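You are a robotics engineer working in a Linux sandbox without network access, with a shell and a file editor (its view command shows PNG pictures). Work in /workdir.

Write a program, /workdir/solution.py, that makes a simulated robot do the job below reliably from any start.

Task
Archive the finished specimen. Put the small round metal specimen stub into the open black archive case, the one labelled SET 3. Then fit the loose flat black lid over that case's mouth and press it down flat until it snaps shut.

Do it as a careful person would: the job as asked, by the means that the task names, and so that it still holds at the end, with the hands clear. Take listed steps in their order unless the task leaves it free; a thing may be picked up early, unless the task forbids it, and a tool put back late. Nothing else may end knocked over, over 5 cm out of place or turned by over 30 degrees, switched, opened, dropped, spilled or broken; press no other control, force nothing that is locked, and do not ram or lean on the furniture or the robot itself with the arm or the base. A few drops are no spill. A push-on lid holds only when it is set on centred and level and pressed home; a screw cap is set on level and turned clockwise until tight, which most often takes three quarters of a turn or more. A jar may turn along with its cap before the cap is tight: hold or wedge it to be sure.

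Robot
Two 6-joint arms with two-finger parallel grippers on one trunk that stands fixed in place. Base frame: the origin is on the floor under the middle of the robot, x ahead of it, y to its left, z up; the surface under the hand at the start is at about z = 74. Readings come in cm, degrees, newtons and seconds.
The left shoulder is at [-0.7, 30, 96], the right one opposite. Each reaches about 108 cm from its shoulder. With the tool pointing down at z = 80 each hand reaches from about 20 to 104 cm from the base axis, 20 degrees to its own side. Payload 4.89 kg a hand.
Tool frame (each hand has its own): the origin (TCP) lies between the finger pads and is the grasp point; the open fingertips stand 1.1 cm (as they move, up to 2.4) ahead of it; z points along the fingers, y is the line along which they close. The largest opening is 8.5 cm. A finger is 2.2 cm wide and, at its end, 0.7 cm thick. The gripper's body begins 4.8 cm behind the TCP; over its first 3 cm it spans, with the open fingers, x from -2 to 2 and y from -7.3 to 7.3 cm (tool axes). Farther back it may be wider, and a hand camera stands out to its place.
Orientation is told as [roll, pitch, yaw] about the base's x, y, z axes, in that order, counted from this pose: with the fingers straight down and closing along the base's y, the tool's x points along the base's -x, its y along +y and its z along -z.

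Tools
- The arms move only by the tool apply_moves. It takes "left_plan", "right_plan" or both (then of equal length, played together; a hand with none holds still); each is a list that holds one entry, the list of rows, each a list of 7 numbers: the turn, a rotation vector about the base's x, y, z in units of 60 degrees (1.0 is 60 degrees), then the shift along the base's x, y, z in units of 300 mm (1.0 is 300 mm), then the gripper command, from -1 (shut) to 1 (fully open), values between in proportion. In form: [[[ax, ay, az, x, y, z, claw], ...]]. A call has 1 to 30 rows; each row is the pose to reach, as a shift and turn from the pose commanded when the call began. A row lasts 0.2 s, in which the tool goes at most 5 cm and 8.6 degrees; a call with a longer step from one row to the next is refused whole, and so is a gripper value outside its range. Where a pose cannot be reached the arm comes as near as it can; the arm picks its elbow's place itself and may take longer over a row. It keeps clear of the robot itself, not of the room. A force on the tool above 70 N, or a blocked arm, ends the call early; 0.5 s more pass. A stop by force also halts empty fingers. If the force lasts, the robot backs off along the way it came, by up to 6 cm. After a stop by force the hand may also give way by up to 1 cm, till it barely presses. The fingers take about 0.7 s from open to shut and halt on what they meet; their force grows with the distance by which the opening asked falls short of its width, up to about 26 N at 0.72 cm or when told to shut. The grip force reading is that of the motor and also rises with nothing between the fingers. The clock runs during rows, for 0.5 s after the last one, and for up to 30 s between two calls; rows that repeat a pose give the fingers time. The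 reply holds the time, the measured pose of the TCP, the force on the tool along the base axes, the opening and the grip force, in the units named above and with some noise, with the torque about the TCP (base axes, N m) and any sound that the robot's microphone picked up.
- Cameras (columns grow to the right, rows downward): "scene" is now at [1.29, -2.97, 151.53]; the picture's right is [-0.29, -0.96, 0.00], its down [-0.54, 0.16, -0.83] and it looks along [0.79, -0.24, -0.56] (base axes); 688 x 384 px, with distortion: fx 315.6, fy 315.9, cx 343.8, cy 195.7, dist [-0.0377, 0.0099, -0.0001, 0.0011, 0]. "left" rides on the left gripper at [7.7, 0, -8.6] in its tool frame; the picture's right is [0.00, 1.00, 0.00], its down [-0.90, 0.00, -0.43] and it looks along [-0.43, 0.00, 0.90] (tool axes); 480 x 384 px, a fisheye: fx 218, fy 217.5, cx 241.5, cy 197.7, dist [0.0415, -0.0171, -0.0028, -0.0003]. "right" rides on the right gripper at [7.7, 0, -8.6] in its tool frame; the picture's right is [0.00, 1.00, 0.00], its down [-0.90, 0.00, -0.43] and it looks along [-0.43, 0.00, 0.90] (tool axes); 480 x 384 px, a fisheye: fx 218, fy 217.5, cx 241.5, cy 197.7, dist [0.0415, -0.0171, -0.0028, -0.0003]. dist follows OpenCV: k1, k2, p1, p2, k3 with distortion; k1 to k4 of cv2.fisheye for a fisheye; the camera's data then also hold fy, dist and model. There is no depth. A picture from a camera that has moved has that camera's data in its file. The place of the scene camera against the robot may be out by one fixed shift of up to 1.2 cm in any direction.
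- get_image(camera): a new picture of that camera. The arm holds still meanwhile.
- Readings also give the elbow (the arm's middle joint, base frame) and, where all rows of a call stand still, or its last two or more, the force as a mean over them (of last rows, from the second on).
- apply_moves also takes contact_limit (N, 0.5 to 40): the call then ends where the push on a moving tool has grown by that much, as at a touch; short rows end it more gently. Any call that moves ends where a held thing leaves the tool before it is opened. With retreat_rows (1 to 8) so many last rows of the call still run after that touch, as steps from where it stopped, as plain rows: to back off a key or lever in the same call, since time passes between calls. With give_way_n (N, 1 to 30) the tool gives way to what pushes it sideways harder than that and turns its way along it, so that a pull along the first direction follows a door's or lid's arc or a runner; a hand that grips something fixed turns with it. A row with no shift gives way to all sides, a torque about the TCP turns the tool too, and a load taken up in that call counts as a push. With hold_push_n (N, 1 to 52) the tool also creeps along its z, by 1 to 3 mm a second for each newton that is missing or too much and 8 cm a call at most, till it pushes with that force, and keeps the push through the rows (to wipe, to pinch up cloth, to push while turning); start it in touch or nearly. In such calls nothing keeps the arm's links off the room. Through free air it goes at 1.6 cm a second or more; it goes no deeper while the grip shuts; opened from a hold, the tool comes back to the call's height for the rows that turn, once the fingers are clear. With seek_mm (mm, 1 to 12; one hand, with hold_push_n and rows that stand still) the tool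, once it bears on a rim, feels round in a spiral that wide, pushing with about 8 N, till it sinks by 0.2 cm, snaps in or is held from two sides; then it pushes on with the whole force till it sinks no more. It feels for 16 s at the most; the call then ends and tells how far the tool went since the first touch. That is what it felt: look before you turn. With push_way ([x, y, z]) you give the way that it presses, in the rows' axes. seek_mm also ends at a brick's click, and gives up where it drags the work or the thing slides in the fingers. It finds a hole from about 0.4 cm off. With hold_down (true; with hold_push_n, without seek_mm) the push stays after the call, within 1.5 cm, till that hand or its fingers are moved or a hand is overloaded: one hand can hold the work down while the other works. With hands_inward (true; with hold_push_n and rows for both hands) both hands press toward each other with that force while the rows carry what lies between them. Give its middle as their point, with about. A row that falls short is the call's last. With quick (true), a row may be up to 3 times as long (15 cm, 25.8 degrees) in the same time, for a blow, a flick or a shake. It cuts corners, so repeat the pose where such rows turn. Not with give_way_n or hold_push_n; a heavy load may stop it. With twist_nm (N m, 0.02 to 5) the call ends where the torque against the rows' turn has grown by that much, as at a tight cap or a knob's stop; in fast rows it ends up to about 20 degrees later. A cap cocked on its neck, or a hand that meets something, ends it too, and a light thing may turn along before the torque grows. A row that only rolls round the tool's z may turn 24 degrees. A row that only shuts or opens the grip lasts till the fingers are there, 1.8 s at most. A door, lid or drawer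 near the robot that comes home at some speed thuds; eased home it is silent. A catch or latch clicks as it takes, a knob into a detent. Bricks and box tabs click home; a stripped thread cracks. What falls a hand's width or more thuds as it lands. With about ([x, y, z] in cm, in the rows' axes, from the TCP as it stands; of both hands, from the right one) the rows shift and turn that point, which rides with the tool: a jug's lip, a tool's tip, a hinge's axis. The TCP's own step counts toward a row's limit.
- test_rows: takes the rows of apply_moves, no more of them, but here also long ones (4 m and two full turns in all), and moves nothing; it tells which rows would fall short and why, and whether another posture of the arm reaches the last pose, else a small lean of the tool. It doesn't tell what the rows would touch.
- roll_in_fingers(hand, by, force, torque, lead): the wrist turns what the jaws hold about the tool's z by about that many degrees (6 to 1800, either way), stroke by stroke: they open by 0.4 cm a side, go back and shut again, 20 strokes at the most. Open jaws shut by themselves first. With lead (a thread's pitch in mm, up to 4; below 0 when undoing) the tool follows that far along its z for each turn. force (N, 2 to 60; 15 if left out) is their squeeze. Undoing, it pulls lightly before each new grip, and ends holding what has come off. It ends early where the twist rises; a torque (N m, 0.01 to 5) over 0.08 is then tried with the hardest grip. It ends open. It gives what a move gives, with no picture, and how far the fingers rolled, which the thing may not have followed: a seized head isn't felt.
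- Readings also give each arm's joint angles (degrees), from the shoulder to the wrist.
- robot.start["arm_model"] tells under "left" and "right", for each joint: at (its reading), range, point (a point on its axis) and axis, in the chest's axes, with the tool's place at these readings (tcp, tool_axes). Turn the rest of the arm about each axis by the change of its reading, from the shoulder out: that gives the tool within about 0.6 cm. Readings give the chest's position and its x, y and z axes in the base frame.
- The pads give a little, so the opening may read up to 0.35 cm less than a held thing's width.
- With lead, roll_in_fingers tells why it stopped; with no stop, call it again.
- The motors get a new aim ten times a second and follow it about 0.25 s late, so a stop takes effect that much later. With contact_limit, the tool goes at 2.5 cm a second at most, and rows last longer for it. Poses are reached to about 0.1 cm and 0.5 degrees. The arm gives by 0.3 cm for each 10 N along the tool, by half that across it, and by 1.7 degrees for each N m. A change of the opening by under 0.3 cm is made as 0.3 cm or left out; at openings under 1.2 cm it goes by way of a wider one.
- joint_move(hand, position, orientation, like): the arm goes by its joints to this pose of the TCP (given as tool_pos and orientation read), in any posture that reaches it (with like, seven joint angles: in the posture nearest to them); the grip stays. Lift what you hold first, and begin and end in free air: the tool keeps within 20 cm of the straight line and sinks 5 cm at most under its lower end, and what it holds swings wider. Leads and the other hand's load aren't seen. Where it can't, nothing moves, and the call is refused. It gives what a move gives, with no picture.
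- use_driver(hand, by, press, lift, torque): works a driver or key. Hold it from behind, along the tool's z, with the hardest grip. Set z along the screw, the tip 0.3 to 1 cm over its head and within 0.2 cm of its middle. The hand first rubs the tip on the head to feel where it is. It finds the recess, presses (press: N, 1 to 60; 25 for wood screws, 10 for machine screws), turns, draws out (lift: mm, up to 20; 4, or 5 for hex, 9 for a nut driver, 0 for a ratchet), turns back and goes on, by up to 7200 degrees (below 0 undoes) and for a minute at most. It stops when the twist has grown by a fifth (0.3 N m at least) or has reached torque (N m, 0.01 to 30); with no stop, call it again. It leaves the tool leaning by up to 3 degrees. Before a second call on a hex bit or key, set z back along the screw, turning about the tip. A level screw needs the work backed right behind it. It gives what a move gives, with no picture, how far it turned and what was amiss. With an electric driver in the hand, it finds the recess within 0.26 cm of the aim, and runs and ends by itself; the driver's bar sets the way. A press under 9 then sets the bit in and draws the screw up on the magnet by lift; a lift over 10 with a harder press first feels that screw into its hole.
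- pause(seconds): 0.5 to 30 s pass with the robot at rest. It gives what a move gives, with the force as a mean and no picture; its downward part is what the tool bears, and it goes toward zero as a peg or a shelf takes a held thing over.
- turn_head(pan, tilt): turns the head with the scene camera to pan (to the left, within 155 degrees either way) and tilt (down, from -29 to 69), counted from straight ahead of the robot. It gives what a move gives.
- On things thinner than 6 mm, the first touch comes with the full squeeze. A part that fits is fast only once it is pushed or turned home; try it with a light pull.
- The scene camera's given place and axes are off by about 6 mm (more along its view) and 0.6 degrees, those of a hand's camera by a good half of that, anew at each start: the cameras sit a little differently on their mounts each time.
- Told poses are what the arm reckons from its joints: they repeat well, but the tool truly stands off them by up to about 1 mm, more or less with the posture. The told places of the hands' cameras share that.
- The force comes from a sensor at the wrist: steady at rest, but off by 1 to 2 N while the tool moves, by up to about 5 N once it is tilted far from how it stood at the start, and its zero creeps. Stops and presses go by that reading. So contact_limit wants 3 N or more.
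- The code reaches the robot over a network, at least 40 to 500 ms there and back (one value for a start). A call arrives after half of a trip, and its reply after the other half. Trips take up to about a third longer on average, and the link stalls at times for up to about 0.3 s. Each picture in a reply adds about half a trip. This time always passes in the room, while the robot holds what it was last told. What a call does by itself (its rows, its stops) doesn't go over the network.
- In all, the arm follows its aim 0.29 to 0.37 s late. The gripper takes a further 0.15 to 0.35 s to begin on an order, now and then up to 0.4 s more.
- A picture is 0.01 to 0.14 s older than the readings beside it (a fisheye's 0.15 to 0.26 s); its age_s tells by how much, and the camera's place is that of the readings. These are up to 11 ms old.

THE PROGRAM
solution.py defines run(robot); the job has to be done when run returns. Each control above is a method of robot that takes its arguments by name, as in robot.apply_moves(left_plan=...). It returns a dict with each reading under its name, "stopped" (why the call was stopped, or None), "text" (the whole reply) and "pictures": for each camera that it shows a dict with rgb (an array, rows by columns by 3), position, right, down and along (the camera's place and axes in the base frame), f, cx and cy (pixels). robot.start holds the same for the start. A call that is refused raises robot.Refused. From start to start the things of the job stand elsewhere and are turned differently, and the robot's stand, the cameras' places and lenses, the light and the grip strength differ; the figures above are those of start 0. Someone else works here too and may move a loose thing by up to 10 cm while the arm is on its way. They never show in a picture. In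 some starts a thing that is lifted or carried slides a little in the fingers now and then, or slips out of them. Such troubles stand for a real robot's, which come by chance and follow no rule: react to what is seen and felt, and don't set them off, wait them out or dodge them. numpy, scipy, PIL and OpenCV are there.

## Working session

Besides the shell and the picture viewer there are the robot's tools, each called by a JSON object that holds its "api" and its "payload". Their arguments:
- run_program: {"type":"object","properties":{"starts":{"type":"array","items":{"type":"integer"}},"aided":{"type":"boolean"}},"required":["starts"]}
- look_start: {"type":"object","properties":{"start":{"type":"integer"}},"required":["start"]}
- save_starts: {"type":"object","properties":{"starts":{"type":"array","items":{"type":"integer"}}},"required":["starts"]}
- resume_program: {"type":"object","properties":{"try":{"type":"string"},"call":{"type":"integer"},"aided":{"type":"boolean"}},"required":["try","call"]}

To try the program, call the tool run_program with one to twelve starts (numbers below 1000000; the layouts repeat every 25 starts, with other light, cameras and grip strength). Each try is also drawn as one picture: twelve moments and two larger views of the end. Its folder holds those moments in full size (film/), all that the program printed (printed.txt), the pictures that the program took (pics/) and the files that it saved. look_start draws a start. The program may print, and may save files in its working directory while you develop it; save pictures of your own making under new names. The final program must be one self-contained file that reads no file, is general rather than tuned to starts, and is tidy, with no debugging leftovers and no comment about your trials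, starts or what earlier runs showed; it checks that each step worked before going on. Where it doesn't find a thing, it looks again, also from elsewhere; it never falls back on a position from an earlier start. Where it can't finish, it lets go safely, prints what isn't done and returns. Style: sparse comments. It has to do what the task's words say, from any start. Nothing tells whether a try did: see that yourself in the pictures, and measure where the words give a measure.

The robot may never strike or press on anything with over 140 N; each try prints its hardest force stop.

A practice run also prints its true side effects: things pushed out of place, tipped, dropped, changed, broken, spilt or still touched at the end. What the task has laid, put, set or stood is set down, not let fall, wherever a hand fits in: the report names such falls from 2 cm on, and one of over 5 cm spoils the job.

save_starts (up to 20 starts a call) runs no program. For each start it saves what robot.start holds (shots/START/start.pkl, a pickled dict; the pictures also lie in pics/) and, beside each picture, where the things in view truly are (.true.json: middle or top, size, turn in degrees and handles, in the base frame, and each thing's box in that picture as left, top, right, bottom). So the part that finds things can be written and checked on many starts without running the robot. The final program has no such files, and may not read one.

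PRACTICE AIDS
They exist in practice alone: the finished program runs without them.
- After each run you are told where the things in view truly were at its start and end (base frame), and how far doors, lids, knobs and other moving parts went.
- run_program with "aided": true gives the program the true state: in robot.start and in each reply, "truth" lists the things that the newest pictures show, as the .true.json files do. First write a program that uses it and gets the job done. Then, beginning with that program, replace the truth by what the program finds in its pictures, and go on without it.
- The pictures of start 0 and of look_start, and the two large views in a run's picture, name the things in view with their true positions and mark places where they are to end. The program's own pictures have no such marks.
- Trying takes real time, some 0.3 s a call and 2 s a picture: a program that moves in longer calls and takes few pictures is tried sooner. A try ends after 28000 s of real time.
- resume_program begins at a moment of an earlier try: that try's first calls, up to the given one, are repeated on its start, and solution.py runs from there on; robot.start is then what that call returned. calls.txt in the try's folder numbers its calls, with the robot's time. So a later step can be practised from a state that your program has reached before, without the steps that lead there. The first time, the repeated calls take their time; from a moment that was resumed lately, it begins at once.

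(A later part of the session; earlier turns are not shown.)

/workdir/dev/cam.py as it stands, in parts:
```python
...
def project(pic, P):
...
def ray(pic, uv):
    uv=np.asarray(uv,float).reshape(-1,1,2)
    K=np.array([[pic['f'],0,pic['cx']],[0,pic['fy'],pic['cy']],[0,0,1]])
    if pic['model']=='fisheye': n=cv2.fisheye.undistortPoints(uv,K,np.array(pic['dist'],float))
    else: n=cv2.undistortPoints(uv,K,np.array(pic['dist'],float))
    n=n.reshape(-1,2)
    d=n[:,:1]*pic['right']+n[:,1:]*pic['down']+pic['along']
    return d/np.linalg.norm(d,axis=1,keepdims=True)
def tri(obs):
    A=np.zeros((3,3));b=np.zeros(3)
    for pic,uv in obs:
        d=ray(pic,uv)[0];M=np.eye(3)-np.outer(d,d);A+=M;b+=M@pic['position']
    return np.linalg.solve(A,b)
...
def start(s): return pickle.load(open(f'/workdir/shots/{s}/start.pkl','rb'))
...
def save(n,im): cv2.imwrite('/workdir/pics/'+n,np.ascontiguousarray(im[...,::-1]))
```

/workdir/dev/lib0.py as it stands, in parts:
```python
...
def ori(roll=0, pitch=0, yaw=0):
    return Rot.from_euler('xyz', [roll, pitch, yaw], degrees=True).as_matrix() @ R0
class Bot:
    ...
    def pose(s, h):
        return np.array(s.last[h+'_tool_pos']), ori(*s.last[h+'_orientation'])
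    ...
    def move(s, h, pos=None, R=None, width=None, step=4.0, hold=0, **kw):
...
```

View /workdir/pics/o.png

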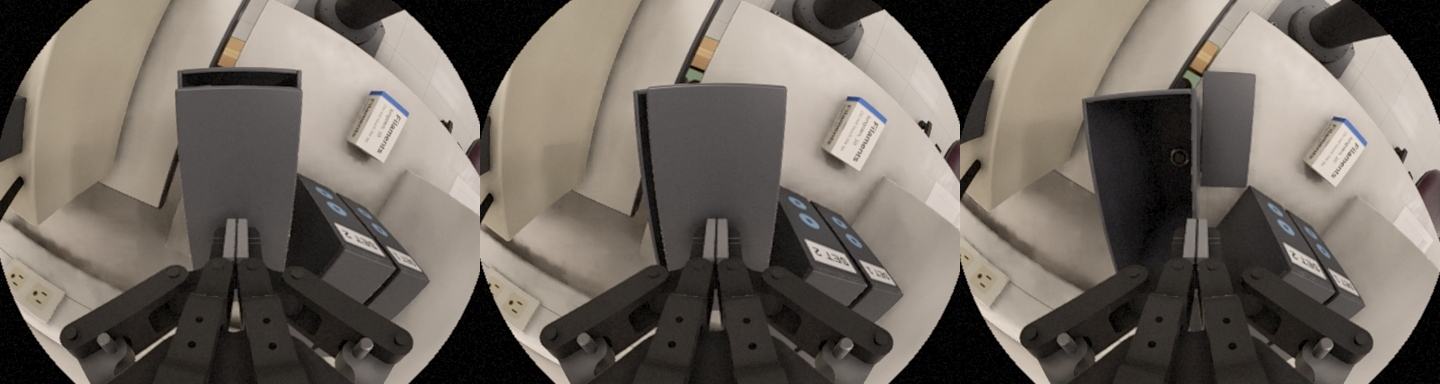

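```bash
cd /workdir/dev && cat > e5.py <<'E'
def run(robot):
    b = Bot(robot)
    C = np.array([66.5,-21.8,0]); u=np.array([np.cos(np.radians(24)),np.sin(np.radians(24)),0]); v=np.array([-u[1],u[0],0])
    show=b.show; b.show=lambda *a:None
    b.move('left',[76,40,100]); b.move('left',[76,40,78])
    for w in (8.5,8,7.6,7.2,6.5,5,3.5,2.4,0):
        b.move('left',[76,40,77],width=w,hold=1)
        b.move('left',[76,40,74.5],step=0.1,contact_limit=3)
        print(w,b.last['left_width'],round(b.pose('left')[0][2]-74,2),b.last['left_contact_force'])
        b.move('left',[76,40,77])
    def lid(): 
        return [(t['centre'],t['yaw'],t['tilt']) for t in b.r.get_image(camera='right')['truth'] if 'case lid' in t['name'] and abs(t['centre'][1]+21.8)<4]
    for du,dv,dy in TESTS:
        P=C+du*u+dv*v; R=ori(0,0,24+dy)
        b.move('right', P+[0,0,95.3], R); b.move('right', P+[0,0,95.0], R)
        b.move('right', P+[0,0,93.5], R, step=0.1, contact_limit=3)
        p=b.pose('right')[0]
        print((du,dv,dy),'set z',p[2],np.round([(p-C)@u,(p-C)@v],2),b.last['right_orientation'],b.last['right_contact_force'],b.last['right_wrist_torque'],b.last.get('heard'))
        b.move('right', P+[0,0,95.3], R)
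    b.move('right', P+[0,0,102], R)
TESTS=[(.8,0,0),(.6,0,0),(.5,0,0),(.4,0,0),(.3,0,0),(.2,0,0),(0,0,0),(-.3,0,0),(-.5,0,0),(0,.6,0),(0,.5,0),(0,.4,0),(0,.3,0),(0,.2,0),(0,-.3,0),(0,-.5,0),(0,0,8),(0,0,5),(0,0,3),(0,0,2),(0,0,0)]
E
cat lib0.py e5.py > ../solution.py
```

```text
(no output)
```

{"api": "resume_program", "payload": {"try": "006_start4", "call": 39, "aided": true}}

```text
start 4: the program ran to its end; ended at 258 s after 114 calls; force stops 0; side effects: archive case/cap is still touched; picture: runs/009_start4/film.png
truly, at the start (base frame, cm): specimen stub middle [78.7, 32.9, 74.9], turned 174.0 degrees; slide archive case middle [66.5, -21.8, 83.2], turned 114.0 degrees; sputter coater lid middle [62.8, -54.5, 115.4], turned to -0.0 degrees (shut 0.0, open 88.0); ring binder middle [69.0, 9.5, 88.5], turned -90.0 degrees; sputter coater power switch middle [44.3, -45.0, 88.5], turned to -0.0 degrees (shut 0.0, open 36.0); slide archive case lid middle [75.0, -1.0, 92.7], turned -90.0 degrees; slide archive case lid middle [75.0, -9.2, 92.7], turned -90.0 degrees; sputter coater timer knob middle [44.7, -57.0, 88.0], turned to 0.0 degrees (shut 0.0, open 180.0)
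truly, at the end (base frame, cm): slide archive case middle [66.5, -21.8, 83.2], turned 114.0 degrees; slide archive case lid middle [66.5, -21.8, 100.6], turned -66.0 degrees; printed sheet middle [59.0, 37.0, 74.0], its own corners [[49.7, 22.0, 74.1], [71.2, 24.3, 74.0], [68.3, 52.0, 74.0], [46.8, 49.7, 74.0]], 100% lying open; slide archive case lid middle [75.0, -9.2, 92.7], turned -90.0 degrees; slide archive case lid middle [75.0, -1.0, 92.7], turned -90.0 degrees; slide archive case middle [75.0, -9.2, 83.2], turned -90.0 degrees; slide archive case middle [75.0, -1.0, 83.2], turned -90.0 degrees; plastic tower top drawer middle [65.7, 26.0, 49.6], slid to 0.0 (shut 0.0, open 26.0); ring binder middle [69.0, 9.5, 88.5], turned -90.0 degrees; filament box middle [54.0, -5.0, 75.7], turned 0.0 degrees; long carton middle [58.5, 26.0, 50.5], turned -90.0 degrees; sputter coater power switch middle [44.3, -45.0, 88.5], turned to -0.0 degrees (shut 0.0, open 36.0); sputter coater lid middle [62.8, -54.5, 115.4], turned to -0.0 degrees (shut 0.0, open 88.0); sputter coater pump button middle [36.8, -48.0, 80.7], slid to -0.0 (shut 0.0, open 0.3)
truly, parts that move: sputter coater lid turns from 0 (shut) to 88 (open) degrees: -0 at the start, -0 to -0 on the way, -0 at the end; sputter coater power switch turns from 0 (shut) to 36 (open) degrees: -0 at the start, -0 to -0 on the way, -0 at the end; sputter coater timer knob turns from 0 (shut) to 180 (open) degrees: 0 at the start, 0 to 0 on the way, 0 at the end; sputter coater pump button slides from 0 (shut) to 3 (open) mm: -0 at the start, -0 to -0 on the way, -0 at the end; plastic tower top drawer slides from 0 (shut) to 260 (open) mm: 0 at the start, 0 to 0 on the way, 0 at the end
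8.5 8.48 1.18 [0.3, -0.3, 0.9]
8 8.0 1.37 [0.3, -0.3, 0.9]
7.6 7.6 1.52 [0.3, 0.1, 0.6]
7.2 7.21 1.66 [0.5, 0.0, 0.4]
6.5 6.48 1.85 [0.7, -0.2, 0.4]
5 5.0 2.2 [0.4, 0.2, 0.8]
3.5 3.48 2.39 [0.4, 0.1, 0.6]
2.4 2.4 2.46 [0.5, 0.0, 0.7]
0 0.0 2.46 [0.5, -0.3, 1.0]
(0.8, 0, 0) set z 94.17 [ 0.78 -0.02] [0.1, 0.1, 24.1] [0.2, 0.0, 1.0] [-0.01, 0.07, -0.01] None
(0.6, 0, 0) set z 94.18 [ 0.51 -0.03] [-0.1, 0.0, 24.0] [0.3, -0.2, 1.7] [0.03, 0.18, 0.01] None
(0.5, 0, 0) set z 94.19 [ 0.52 -0.07] [0.0, 0.2, 24.0] [0.9, 0.6, 1.3] [-0.08, 0.15, -0.02] None
(0.4, 0, 0) set z 94.16 [ 0.4  -0.01] [0.0, 0.2, 24.0] [0.9, 0.1, 0.7] [-0.04, 0.16, 0.01] None
(0.3, 0, 0) set z 94.31 [0.28 0.05] [0.0, 0.1, 24.0] [-0.3, 0.2, 0.9] [-0.01, -0.05, -0.02] None
(0.2, 0, 0) set z 94.3 [0.15 0.02] [0.0, 0.1, 24.0] [0.3, 0.3, 1.1] [-0.01, 0.04, 0.0] None
(0, 0, 0) set z 94.29 [-0.   -0.01] [0.0, 0.1, 24.0] [0.5, 0.2, 0.6] [-0.01, 0.09, -0.01] None
(-0.3, 0, 0) set z 94.14 [-0.33 -0.01] [0.1, 0.1, 24.0] [0.0, 0.1, 1.3] [0.05, 0.06, 0.03] None
(-0.5, 0, 0) set z 94.15 [-0.53 -0.01] [0.1, 0.1, 24.0] [-0.5, 0.6, 2.0] [-0.09, 0.22, 0.01] None
(0, 0.6, 0) set z 94.16 [-0.01  0.59] [0.2, 0.0, 24.0] [0.2, 0.0, 0.5] [0.02, 0.0, 0.0] None
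(0, 0.5, 0) set z 94.14 [0.01 0.58] [0.2, 0.0, 24.0] [-0.1, 0.0, 0.2] [-0.02, -0.01, -0.03] None
(0, 0.4, 0) set z 94.14 [-0.02  0.42] [0.1, -0.1, 24.0] [0.6, -0.1, 0.0] [0.03, 0.04, 0.0] None
(0, 0.3, 0) set z 94.29 [-0.03  0.25] [-0.1, -0.2, 24.0] [-0.1, -0.2, 1.4] [0.08, 0.0, 0.0] None
(0, 0.2, 0) set z 94.31 [-0.    0.22] [0.2, 0.2, 24.0] [0.4, 0.2, 0.5] [-0.02, 0.02, -0.01] None
(0, -0.3, 0) set z 94.18 [-0.01 -0.3 ] [0.1, 0.0, 24.0] [0.8, 0.1, 0.3] [-0.04, -0.08, -0.02] None
(0, -0.5, 0) set z 94.17 [ 0.01 -0.43] [-0.1, -0.1, 24.0] [0.0, -0.1, 0.1] [0.06, -0.02, 0.0] None
(0, 0, 8) set z 94.29 [-0.   -0.05] [0.0, 0.2, 32.0] [-0.1, 0.3, 1.3] [-0.02, -0.04, 0.01] None
(0, 0, 5) set z 94.29 [ 0.04 -0.02] [-0.1, 0.0, 29.0] [0.5, 0.0, 0.7] [0.02, 0.06, 0.01] None
(0, 0, 3) set z 94.29 [ 0.04 -0.03] [0.0, 0.0, 26.9] [0.1, 0.1, 1.1] [0.03, 0.0, 0.0] None
(0, 0, 2) set z 94.3 [-0.04  0.02] [0.0, 0.0, 25.9] [-0.2, 0.2, 0.9] [0.01, -0.02, 0.0] None
(0, 0, 0) set z 94.31 [-0.02 -0.04] [-0.1, -0.1, 23.7] [-0.1, 0.3, 1.4] [-0.02, -0.03, 0.0] None
```

```bash
cd /workdir/dev; cat > room.py <<'E'
from cam import *
from scipy.ndimage import gaussian_filter1d as G
L=lambda r,t,c: pickle.load(open(f'../runs/{r}/{t}.pkl','rb'))['pictures'][c]
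for t in ('a1','a2','a3','a4'):
    p=L('005_start4',t,'left'); g=p['rgb'].mean(2)[:,232:252].mean(1); d=G(g,1,order=1)
    print(t,p['position'])
    for r in range(200,318):
        if abs(d[r])>1.0 and abs(d[r])>=abs(d[r-1]) and abs(d[r])>abs(d[r+1]):
            v=ray(p,[241.5,r])[0]; print('   row',r,round(d[r],1),' x at z=74,80,85,90,95:',[round(float(p['position'][0]+v[0]/v[2]*(z-p['position'][2])),1) for z in (74,80,85,90,95)])
def box(im,p,lo,hi,col):
    import itertools
    c=np.array(list(itertools.product(*zip(lo,hi))),float)
    for i in range(8):
        for j in range(i):
            if bin(i^j).count('1')==1:
                cv2.polylines(im,[np.round(project(p,np.linspace(c[i],c[j],20))*2+.5).astype(np.int32)],False,col,1)
def circ(im,p,c,r,col):
    a=np.linspace(0,6.3,50); cv2.polylines(im,[np.round(project(p,np.stack([c[0]+r*np.cos(a),c[1]+r*np.sin(a),a*0+c[2]],1))*2+.5).astype(np.int32)],False,col,1)
ims=[]
for p in (L('005_start4','b1','right'),start(4)['pictures']['right'],start(4)['pictures']['scene']):
    im=cv2.resize((255*(p['rgb']/255.)**.7).astype(np.uint8),None,fx=2,fy=2)
    box(im,p,(44,-27,72),(89,60,74),(255,0,0)); box(im,p,(56.5,6,74),(81.5,13,103),(0,255,0)); box(im,p,(66.5,-12.8,74),(83.5,2.6,93),(0,255,0))
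    box(im,p,(44,-70,74),(80,-39.5,92),(255,0,255)); circ(im,p,(62.8,-54.5,115.4),11,(0,0,255)); circ(im,p,(62.8,-54.5,94),10,(0,0,255))
    ims.append(im)
save('o.png',np.vstack([np.hstack([ims[0][:,:700],ims[1][:,:676]]),ims[2][100:]]))
E
python3 room.py
```

```text
a1 [ 62.29  32.93 118.64]
   row 218 -13.0  x at z=74,80,85,90,95: [89.0, 85.4, 82.4, 79.4, 76.4]
   row 221 3.1  x at z=74,80,85,90,95: [89.8, 86.1, 83.0, 79.9, 76.9]
   row 228 1.6  x at z=74,80,85,90,95: [91.8, 87.9, 84.6, 81.2, 77.9]
   row 236 2.7  x at z=74,80,85,90,95: [94.2, 90.0, 86.4, 82.8, 79.2]
   row 247 -1.4  x at z=74,80,85,90,95: [97.8, 93.0, 89.0, 85.1, 81.1]
   row 255 8.2  x at z=74,80,85,90,95: [100.5, 95.4, 91.1, 86.8, 82.5]
   row 271 -6.1  x at z=74,80,85,90,95: [106.5, 100.6, 95.6, 90.7, 85.7]
   row 273 6.5  x at z=74,80,85,90,95: [107.3, 101.3, 96.2, 91.2, 86.2]
   row 294 4.1  x at z=74,80,85,90,95: [116.8, 109.5, 103.4, 97.3, 91.2]
   row 301 -2.9  x at z=74,80,85,90,95: [120.5, 112.7, 106.1, 99.6, 93.1]
   row 307 -1.4  x at z=74,80,85,90,95: [123.9, 115.6, 108.7, 101.8, 94.9]
   row 314 -17.9  x at z=74,80,85,90,95: [128.1, 119.3, 111.9, 104.5, 97.1]
   row 317 1.9  x at z=74,80,85,90,95: [130.0, 120.9, 113.3, 105.8, 98.2]
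a2 [ 66.2   49.99 108.56]
   row 208 -1.0  x at z=74,80,85,90,95: [84.8, 81.6, 78.9, 76.2, 73.5]
   row 226 -12.7  x at z=74,80,85,90,95: [88.6, 84.7, 81.5, 78.3, 75.0]
   row 230 1.3  x at z=74,80,85,90,95: [89.6, 85.5, 82.1, 78.7, 75.4]
   row 234 1.4  x at z=74,80,85,90,95: [90.5, 86.3, 82.8, 79.2, 75.7]
   row 240 2.1  x at z=74,80,85,90,95: [91.9, 87.5, 83.7, 80.0, 76.3]
   row 245 2.0  x at z=74,80,85,90,95: [93.2, 88.5, 84.6, 80.7, 76.8]
   row 253 1.8  x at z=74,80,85,90,95: [95.3, 90.2, 86.0, 81.8, 77.6]
   row 257 1.3  x at z=74,80,85,90,95: [96.4, 91.1, 86.8, 82.4, 78.0]
   row 260 1.0  x at z=74,80,85,90,95: [97.2, 91.8, 87.3, 82.9, 78.4]
   row 269 -2.5  x at z=74,80,85,90,95: [99.9, 94.0, 89.2, 84.3, 79.4]
   row 274 -1.0  x at z=74,80,85,90,95: [101.4, 95.3, 90.2, 85.1, 80.0]
   row 278 11.6  x at z=74,80,85,90,95: [102.7, 96.4, 91.1, 85.8, 80.5]
   row 303 -7.6  x at z=74,80,85,90,95: [112.1, 104.2, 97.5, 90.9, 84.2]
   row 306 7.8  x at z=74,80,85,90,95: [113.5, 105.2, 98.4, 91.6, 84.7]
a3 [68.26 32.89 96.61]
   row 202 -4.8  x at z=74,80,85,90,95: [79.6, 76.6, 74.1, 71.6, 69.1]
   row 206 14.4  x at z=74,80,85,90,95: [80.1, 77.0, 74.4, 71.7, 69.1]
   row 211 1.0  x at z=74,80,85,90,95: [80.8, 77.5, 74.7, 71.9, 69.2]
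   row 244 -1.1  x at z=74,80,85,90,95: [85.8, 81.1, 77.2, 73.4, 69.5]
   row 254 -1.3  x at z=74,80,85,90,95: [87.5, 82.4, 78.1, 73.9, 69.6]
   row 261 -13.3  x at z=74,80,85,90,95: [88.7, 83.3, 78.8, 74.2, 69.7]
   row 264 1.7  x at z=74,80,85,90,95: [89.3, 83.7, 79.1, 74.4, 69.8]
   row 274 3.5  x at z=74,80,85,90,95: [91.3, 85.2, 80.1, 75.0, 69.9]
   row 280 3.2  x at z=74,80,85,90,95: [92.6, 86.1, 80.8, 75.4, 70.0]
   row 303 1.5  x at z=74,80,85,90,95: [98.3, 90.3, 83.7, 77.0, 70.4]
   row 308 2.0  x at z=74,80,85,90,95: [99.8, 91.4, 84.4, 77.5, 70.5]
a4 [70.91 32.85 88.64]
   row 206 11.4  x at z=74,80,85,90,95: [78.6, 75.5, 72.8, 70.2, 67.6]
   row 220 -9.7  x at z=74,80,85,90,95: [79.9, 76.2, 73.1, 70.1, 67.0]
   row 224 12.8  x at z=74,80,85,90,95: [80.2, 76.4, 73.2, 70.0, 66.9]
   row 233 1.2  x at z=74,80,85,90,95: [81.1, 76.9, 73.4, 70.0, 66.5]
   row 293 -8.5  x at z=74,80,85,90,95: [88.7, 81.4, 75.3, 69.3, 63.2]
   row 296 1.1  x at z=74,80,85,90,95: [89.2, 81.7, 75.4, 69.2, 63.0]
   row 299 1.1  x at z=74,80,85,90,95: [89.7, 82.0, 75.6, 69.2, 62.8]
   row 303 1.5  x at z=74,80,85,90,95: [90.4, 82.4, 75.8, 69.1, 62.5]
   row 306 1.7  x at z=74,80,85,90,95: [90.9, 82.7, 75.9, 69.0, 62.2]
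   row 310 1.8  x at z=74,80,85,90,95: [91.7, 83.2, 76.1, 69.0, 61.9]
   row 316 1.4  x at z=74,80,85,90,95: [92.9, 83.9, 76.4, 68.9, 61.3]
```

View /workdir/pics/o.png

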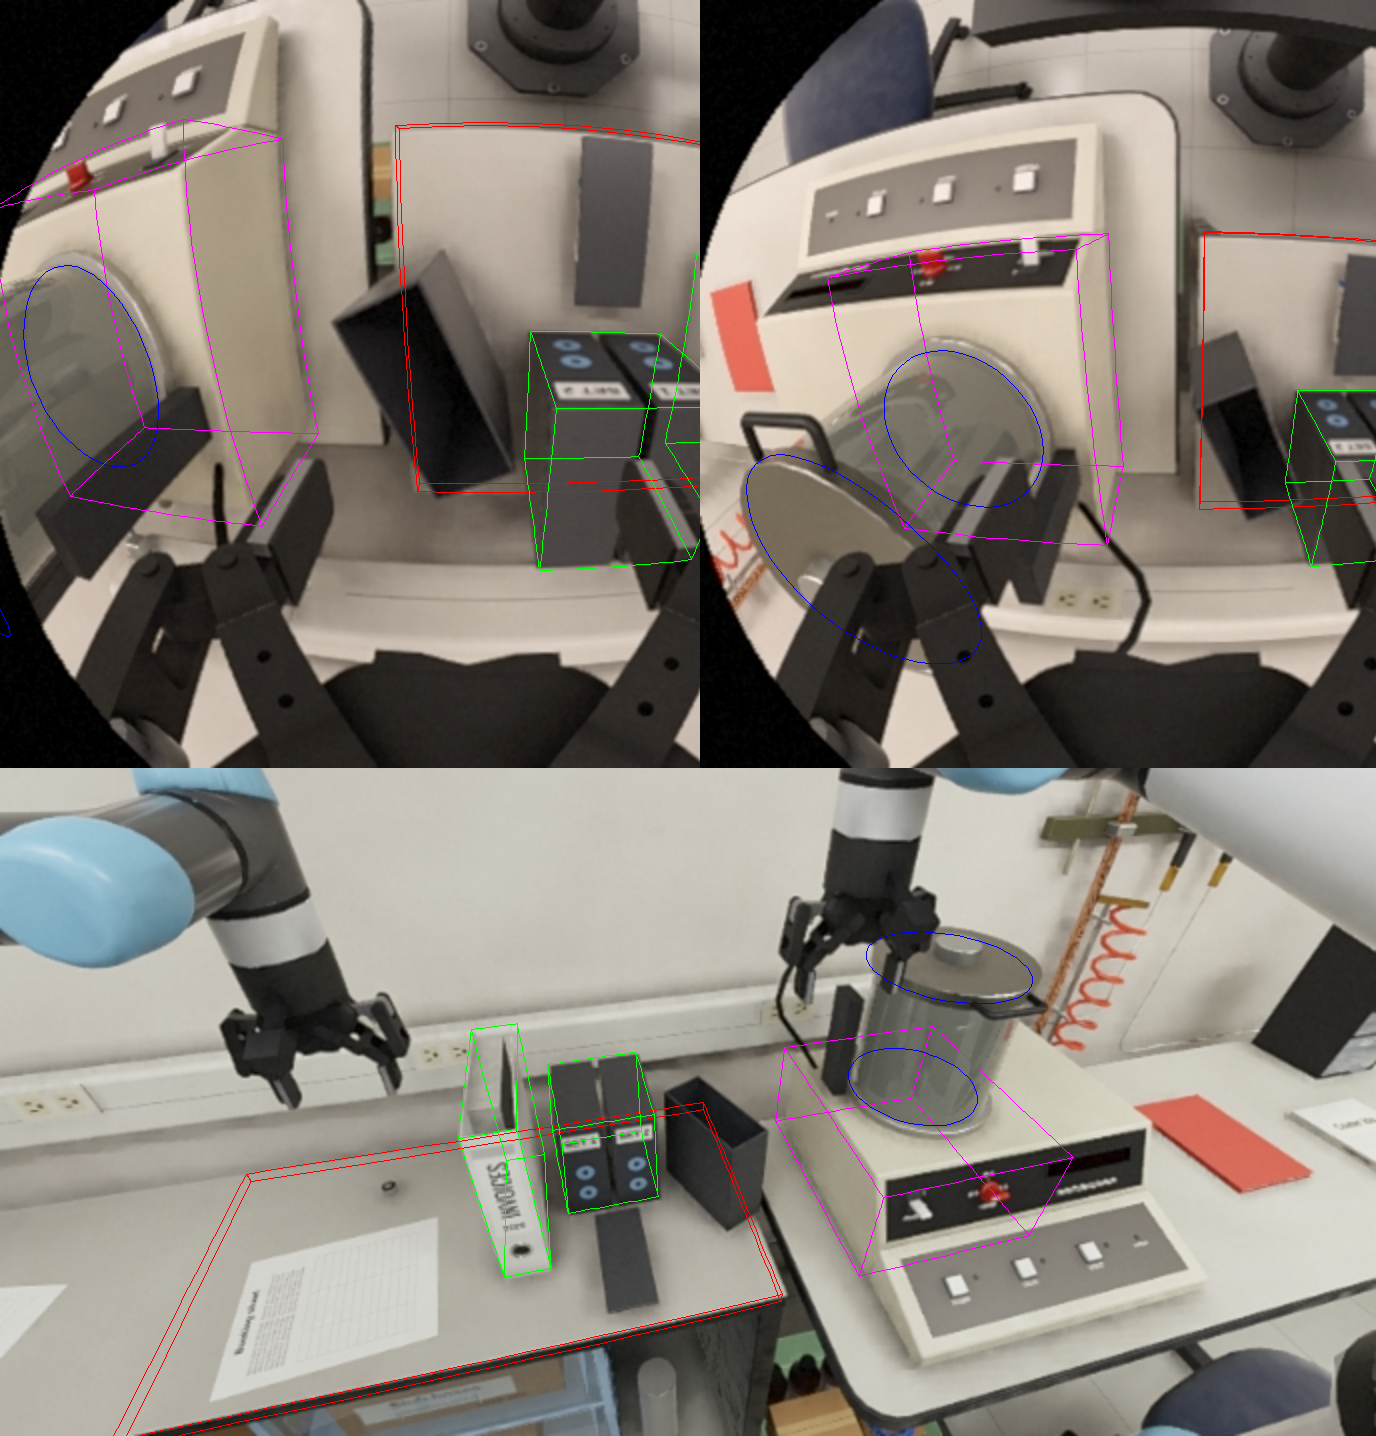

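```bash
cd /workdir/dev; cat > room2.py <<'E'
from cam import *
L=lambda r,t,c: pickle.load(open(f'../runs/{r}/{t}.pkl','rb'))['pictures'][c]
b1=L('005_start4','b1','right'); r0=start(4)['pictures']['right']; sc=start(4)['pictures']['scene']
h=lambda x,y:[x/2-.25,y/2-.25]
print('post top',tri([(b1,h(60,545)),(r0,h(1035-700,585)),(sc,h(848,992-768+100))]))
print('post base',tri([(b1,h(188,412)),(r0,h(1063-700,462)),(sc,h(835,1088-768+100))]))
print('cable base',tri([(b1,h(218,465)),(r0,h(1083-700,505)),(sc,h(815,1065-768+100))]))
print('cable bend',tri([(r0,h(1146-700,600)),(sc,h(779,1012-768+100))]))
print('top front corner',tri([(b1,h(183,172)),(r0,h(1078-700,278)),(sc,h(885,1182-768+100))]))
ims=[]
for s,c in ((19,'scene'),(21,'scene')):
    p=start(s)['pictures'][c]; ims.append(p['rgb'])
a=cv2.resize(ims[0][20:220,330:530],None,fx=3.4,fy=3.4,interpolation=cv2.INTER_CUBIC); b=cv2.resize(ims[1][50:250,470:670],None,fx=3.4,fy=3.4,interpolation=cv2.INTER_CUBIC)
save('o.png',np.hstack([a,b]))
E
python3 room2.py
```

```text
post top [ 66.64649976 -41.72842124 110.18348616]
post base [ 67.45064358 -43.56324829  91.71115036]
cable base [ 72.45149327 -41.63342665  92.90718333]
cable bend [ 70.99672657 -33.22402464 106.59014258]
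top front corner [ 47.30669761 -40.72201469  90.74839528]
```

View /workdir/pics/o.png

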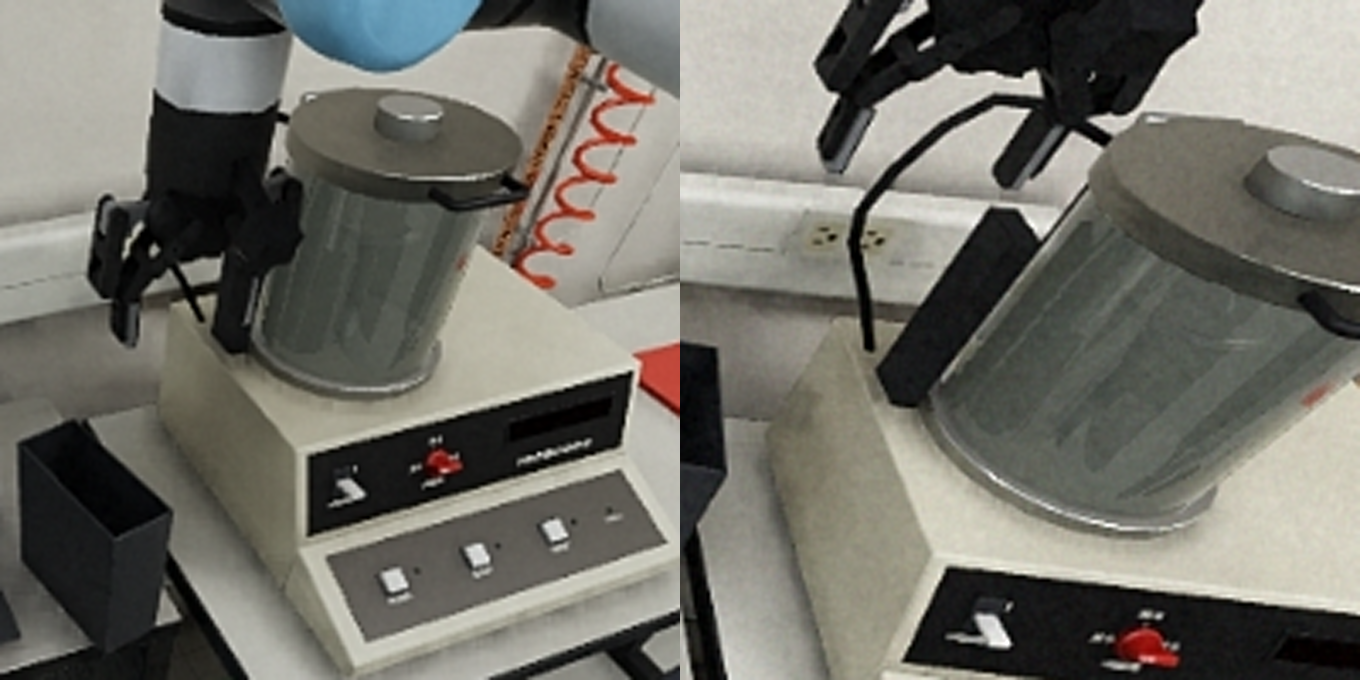

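{"api": "save_starts", "payload": {"starts": [25,26,27,28,29,30,31,32,33,34,35,36,37,38,39,40,41,42,43,44]}}

```text
shots/25: start.pkl, pics/000_scene.true.json, pics/000_right.true.json, pics/000_left.true.json
shots/26: start.pkl, pics/000_scene.true.json, pics/000_right.true.json, pics/000_left.true.json
shots/27: start.pkl, pics/000_scene.true.json, pics/000_right.true.json, pics/000_left.true.json
shots/28: start.pkl, pics/000_scene.true.json, pics/000_right.true.json, pics/000_left.true.json
shots/29: start.pkl, pics/000_scene.true.json, pics/000_right.true.json, pics/000_left.true.json
shots/30: start.pkl, pics/000_scene.true.json, pics/000_right.true.json, pics/000_left.true.json
shots/31: start.pkl, pics/000_scene.true.json, pics/000_right.true.json, pics/000_left.true.json
shots/32: start.pkl, pics/000_scene.true.json, pics/000_right.true.json, pics/000_left.true.json
shots/33: start.pkl, pics/000_scene.true.json, pics/000_right.true.json, pics/000_left.true.json
shots/34: start.pkl, pics/000_scene.true.json, pics/000_right.true.json, pics/000_left.true.json
shots/35: start.pkl, pics/000_scene.true.json, pics/000_right.true.json, pics/000_left.true.json
shots/36: start.pkl, pics/000_scene.true.json, pics/000_right.true.json, pics/000_left.true.json
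shots/37: start.pkl, pics/000_scene.true.json, pics/000_right.true.json, pics/000_left.true.json
shots/38: start.pkl, pics/000_scene.true.json, pics/000_right.true.json, pics/000_left.true.json
shots/39: start.pkl, pics/000_scene.true.json, pics/000_right.true.json, pics/000_left.true.json
shots/40: start.pkl, pics/000_scene.true.json, pics/000_right.true.json, pics/000_left.true.json
shots/41: start.pkl, pics/000_scene.true.json, pics/000_right.true.json, pics/000_left.true.json
shots/42: start.pkl, pics/000_scene.true.json, pics/000_right.true.json, pics/000_left.true.json
shots/43: start.pkl, pics/000_scene.true.json, pics/000_right.true.json, pics/000_left.true.json
shots/44: start.pkl, pics/000_scene.true.json, pics/000_right.true.json, pics/000_left.true.json
```

{"api": "save_starts", "payload": {"starts": [45,46,47,48,49,50,51,52,53,54,55,56,57,58,59,60,61,62,63,64]}}

```text
shots/45: start.pkl, pics/000_scene.true.json, pics/000_right.true.json, pics/000_left.true.json
shots/46: start.pkl, pics/000_scene.true.json, pics/000_right.true.json, pics/000_left.true.json
shots/47: start.pkl, pics/000_scene.true.json, pics/000_right.true.json, pics/000_left.true.json
shots/48: start.pkl, pics/000_scene.true.json, pics/000_right.true.json, pics/000_left.true.json
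shots/49: start.pkl, pics/000_scene.true.json, pics/000_right.true.json, pics/000_left.true.json
shots/50: start.pkl, pics/000_scene.true.json, pics/000_right.true.json, pics/000_left.true.json
shots/51: start.pkl, pics/000_scene.true.json, pics/000_right.true.json, pics/000_left.true.json
shots/52: start.pkl, pics/000_scene.true.json, pics/000_right.true.json, pics/000_left.true.json
shots/53: start.pkl, pics/000_scene.true.json, pics/000_right.true.json, pics/000_left.true.json
shots/54: start.pkl, pics/000_scene.true.json, pics/000_right.true.json, pics/000_left.true.json
shots/55: start.pkl, pics/000_scene.true.json, pics/000_right.true.json, pics/000_left.true.json
shots/56: start.pkl, pics/000_scene.true.json, pics/000_right.true.json, pics/000_left.true.json
shots/57: start.pkl, pics/000_scene.true.json, pics/000_right.true.json, pics/000_left.true.json
shots/58: start.pkl, pics/000_scene.true.json, pics/000_right.true.json, pics/000_left.true.json
shots/59: start.pkl, pics/000_scene.true.json, pics/000_right.true.json, pics/000_left.true.json
shots/60: start.pkl, pics/000_scene.true.json, pics/000_right.true.json, pics/000_left.true.json
shots/61: start.pkl, pics/000_scene.true.json, pics/000_right.true.json, pics/000_left.true.json
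shots/62: start.pkl, pics/000_scene.true.json, pics/000_right.true.json, pics/000_left.true.json
shots/63: start.pkl, pics/000_scene.true.json, pics/000_right.true.json, pics/000_left.true.json
shots/64: start.pkl, pics/000_scene.true.json, pics/000_right.true.json, pics/000_left.true.json
```

```bash
cd /workdir/dev; cat >> cam.py <<'E'
def truth(s):
    T=json.load(open(f'/workdir/shots/{s}/pics/000_scene.true.json'))['things']
    g=lambda n:[t for t in T if t['name']==n][0]
    c=g('sputter coater lid')['centre']; corner=np.array([c[0]-18.8,c[1]+27.5])
    return dict(corner=corner,case=np.array(g('slide archive case')['centre'][:2]+[(g('slide archive case')['yaw']+180)%180-90]),stub=np.array(g('specimen stub')['centre']),lid=np.array([*(corner+[10,22]),0]))
E
python3 -c "
from cam import *
for s in range(25,65,3):
    a,b=truth(s),truth(s%25); print(s,a['corner'],a['case'],a['stub'],'|',b['corner'],b['case'],b['stub'])
L=lambda r,t,c: pickle.load(open(f'../runs/{r}/{t}.pkl','rb'))['pictures'][c]
p=L('006_start4','r6','right')
a=cv2.resize((255*(p['rgb'][75:270,180:300]/255.)**.55).astype(np.uint8),None,fx=4,fy=4,interpolation=cv2.INTER_NEAREST)
p=L('006_start4','r5','right')
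b=cv2.resize((255*(p['rgb'][95:290,125:355]/255.)**.55).astype(np.uint8),None,fx=4,fy=4,interpolation=cv2.INTER_NEAREST)
save('o.png',np.hstack([a,b]))
g=L('006_start4','r6','right')['rgb'].mean(2)
np.set_printoptions(linewidth=200)
print(g[120:130,192:210].mean(0).round()); print(g[120:130,268:286].mean(0).round()); print(g[215:220,264:282].mean(0).round());print(g[86:102,230:250].mean(1).round());print(g[242:258,225:245].mean(1).round())
"
```

```text
25 [ 44. -27.] [ 75.  -17.4   0. ] [84.7 21.2 74.9] | [ 44. -27.] [ 75.  -17.4   0. ] [84.7 21.2 74.9]
28 [ 49. -32.] [ 59.1 -26.9  33. ] [84.8 41.4 74.9] | [ 49. -32.] [ 59.1 -26.9  33. ] [84.8 41.4 74.9]
31 [ 54. -27.] [ 85.  -17.4   0. ] [89.7 40.  74.9] | [ 54. -27.] [ 85.  -17.4   0. ] [89.7 40.  74.9]
34 [ 54. -32.] [ 72.5 -27.7 -22. ] [85.7 44.1 74.9] | [ 54. -32.] [ 72.5 -27.7 -22. ] [85.7 44.1 74.9]
37 [ 49. -37.] [ 63.2 -31.7  -5. ] [80.2 21.1 74.9] | [ 49. -37.] [ 63.2 -31.7  -5. ] [80.2 21.1 74.9]
40 [ 44. -37.] [ 51.1 -32.5  10. ] [81.9 33.1 74.9] | [ 44. -37.] [ 51.1 -32.5  10. ] [81.9 33.1 74.9]
43 [ 49. -27.] [ 66.9 -21.4 -29. ] [86.1 20.  74.9] | [ 49. -27.] [ 66.9 -21.4 -29. ] [86.1 20.  74.9]
46 [ 44. -32.] [ 63.1 -27.3  -7. ] [75.  33.  74.9] | [ 44. -32.] [ 63.1 -27.3  -7. ] [75.  33.  74.9]
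49 [ 49. -32.] [ 60.6 -23.4  33. ] [82.2 43.7 74.9] | [ 49. -32.] [ 60.6 -23.4  33. ] [82.2 43.7 74.9]
52 [ 54. -32.] [ 77.8 -25.1  -9. ] [95.6 33.3 74.9] | [ 54. -32.] [ 77.8 -25.1  -9. ] [95.6 33.3 74.9]
55 [ 49. -27.] [ 82.4 -24.1  -6. ] [67.7 17.4 74.9] | [ 49. -27.] [ 82.4 -24.1  -6. ] [67.7 17.4 74.9]
58 [ 44. -37.] [ 66.  -33.9  11. ] [84.5  7.2 74.9] | [ 44. -37.] [ 66.  -33.9  11. ] [84.5  7.2 74.9]
61 [ 49. -27.] [ 80.  -17.4   0. ] [57.6 19.4 74.9] | [ 49. -27.] [ 80.  -17.4   0. ] [57.6 19.4 74.9]
64 [ 54. -32.] [ 78.8 -27.2  -7. ] [82.8 33.1 74.9] | [ 54. -32.] [ 78.8 -27.2  -7. ] [82.8 33.1 74.9]
[83. 64. 41. 22.  9. 14. 31. 43. 47. 30. 17. 15. 15. 14. 13. 12. 11. 11.]
[  5.   5.   5.   6.   7.   8.   8.  11.  25.  43.  59. 112. 137. 141. 141. 141. 141. 141.]
[ 8.  8.  9.  9. 10. 13. 20. 29. 35. 24. 12.  8.  8.  8.  8.  8.  8.  7.]
[115. 115. 115. 115. 101.  61.  45.  38.  18.  16.  15.   5.   2.   3.   3.   3.]
[11. 12. 12. 12. 12. 12. 12. 21. 41. 49. 56. 56. 52. 49. 44. 43.]
```

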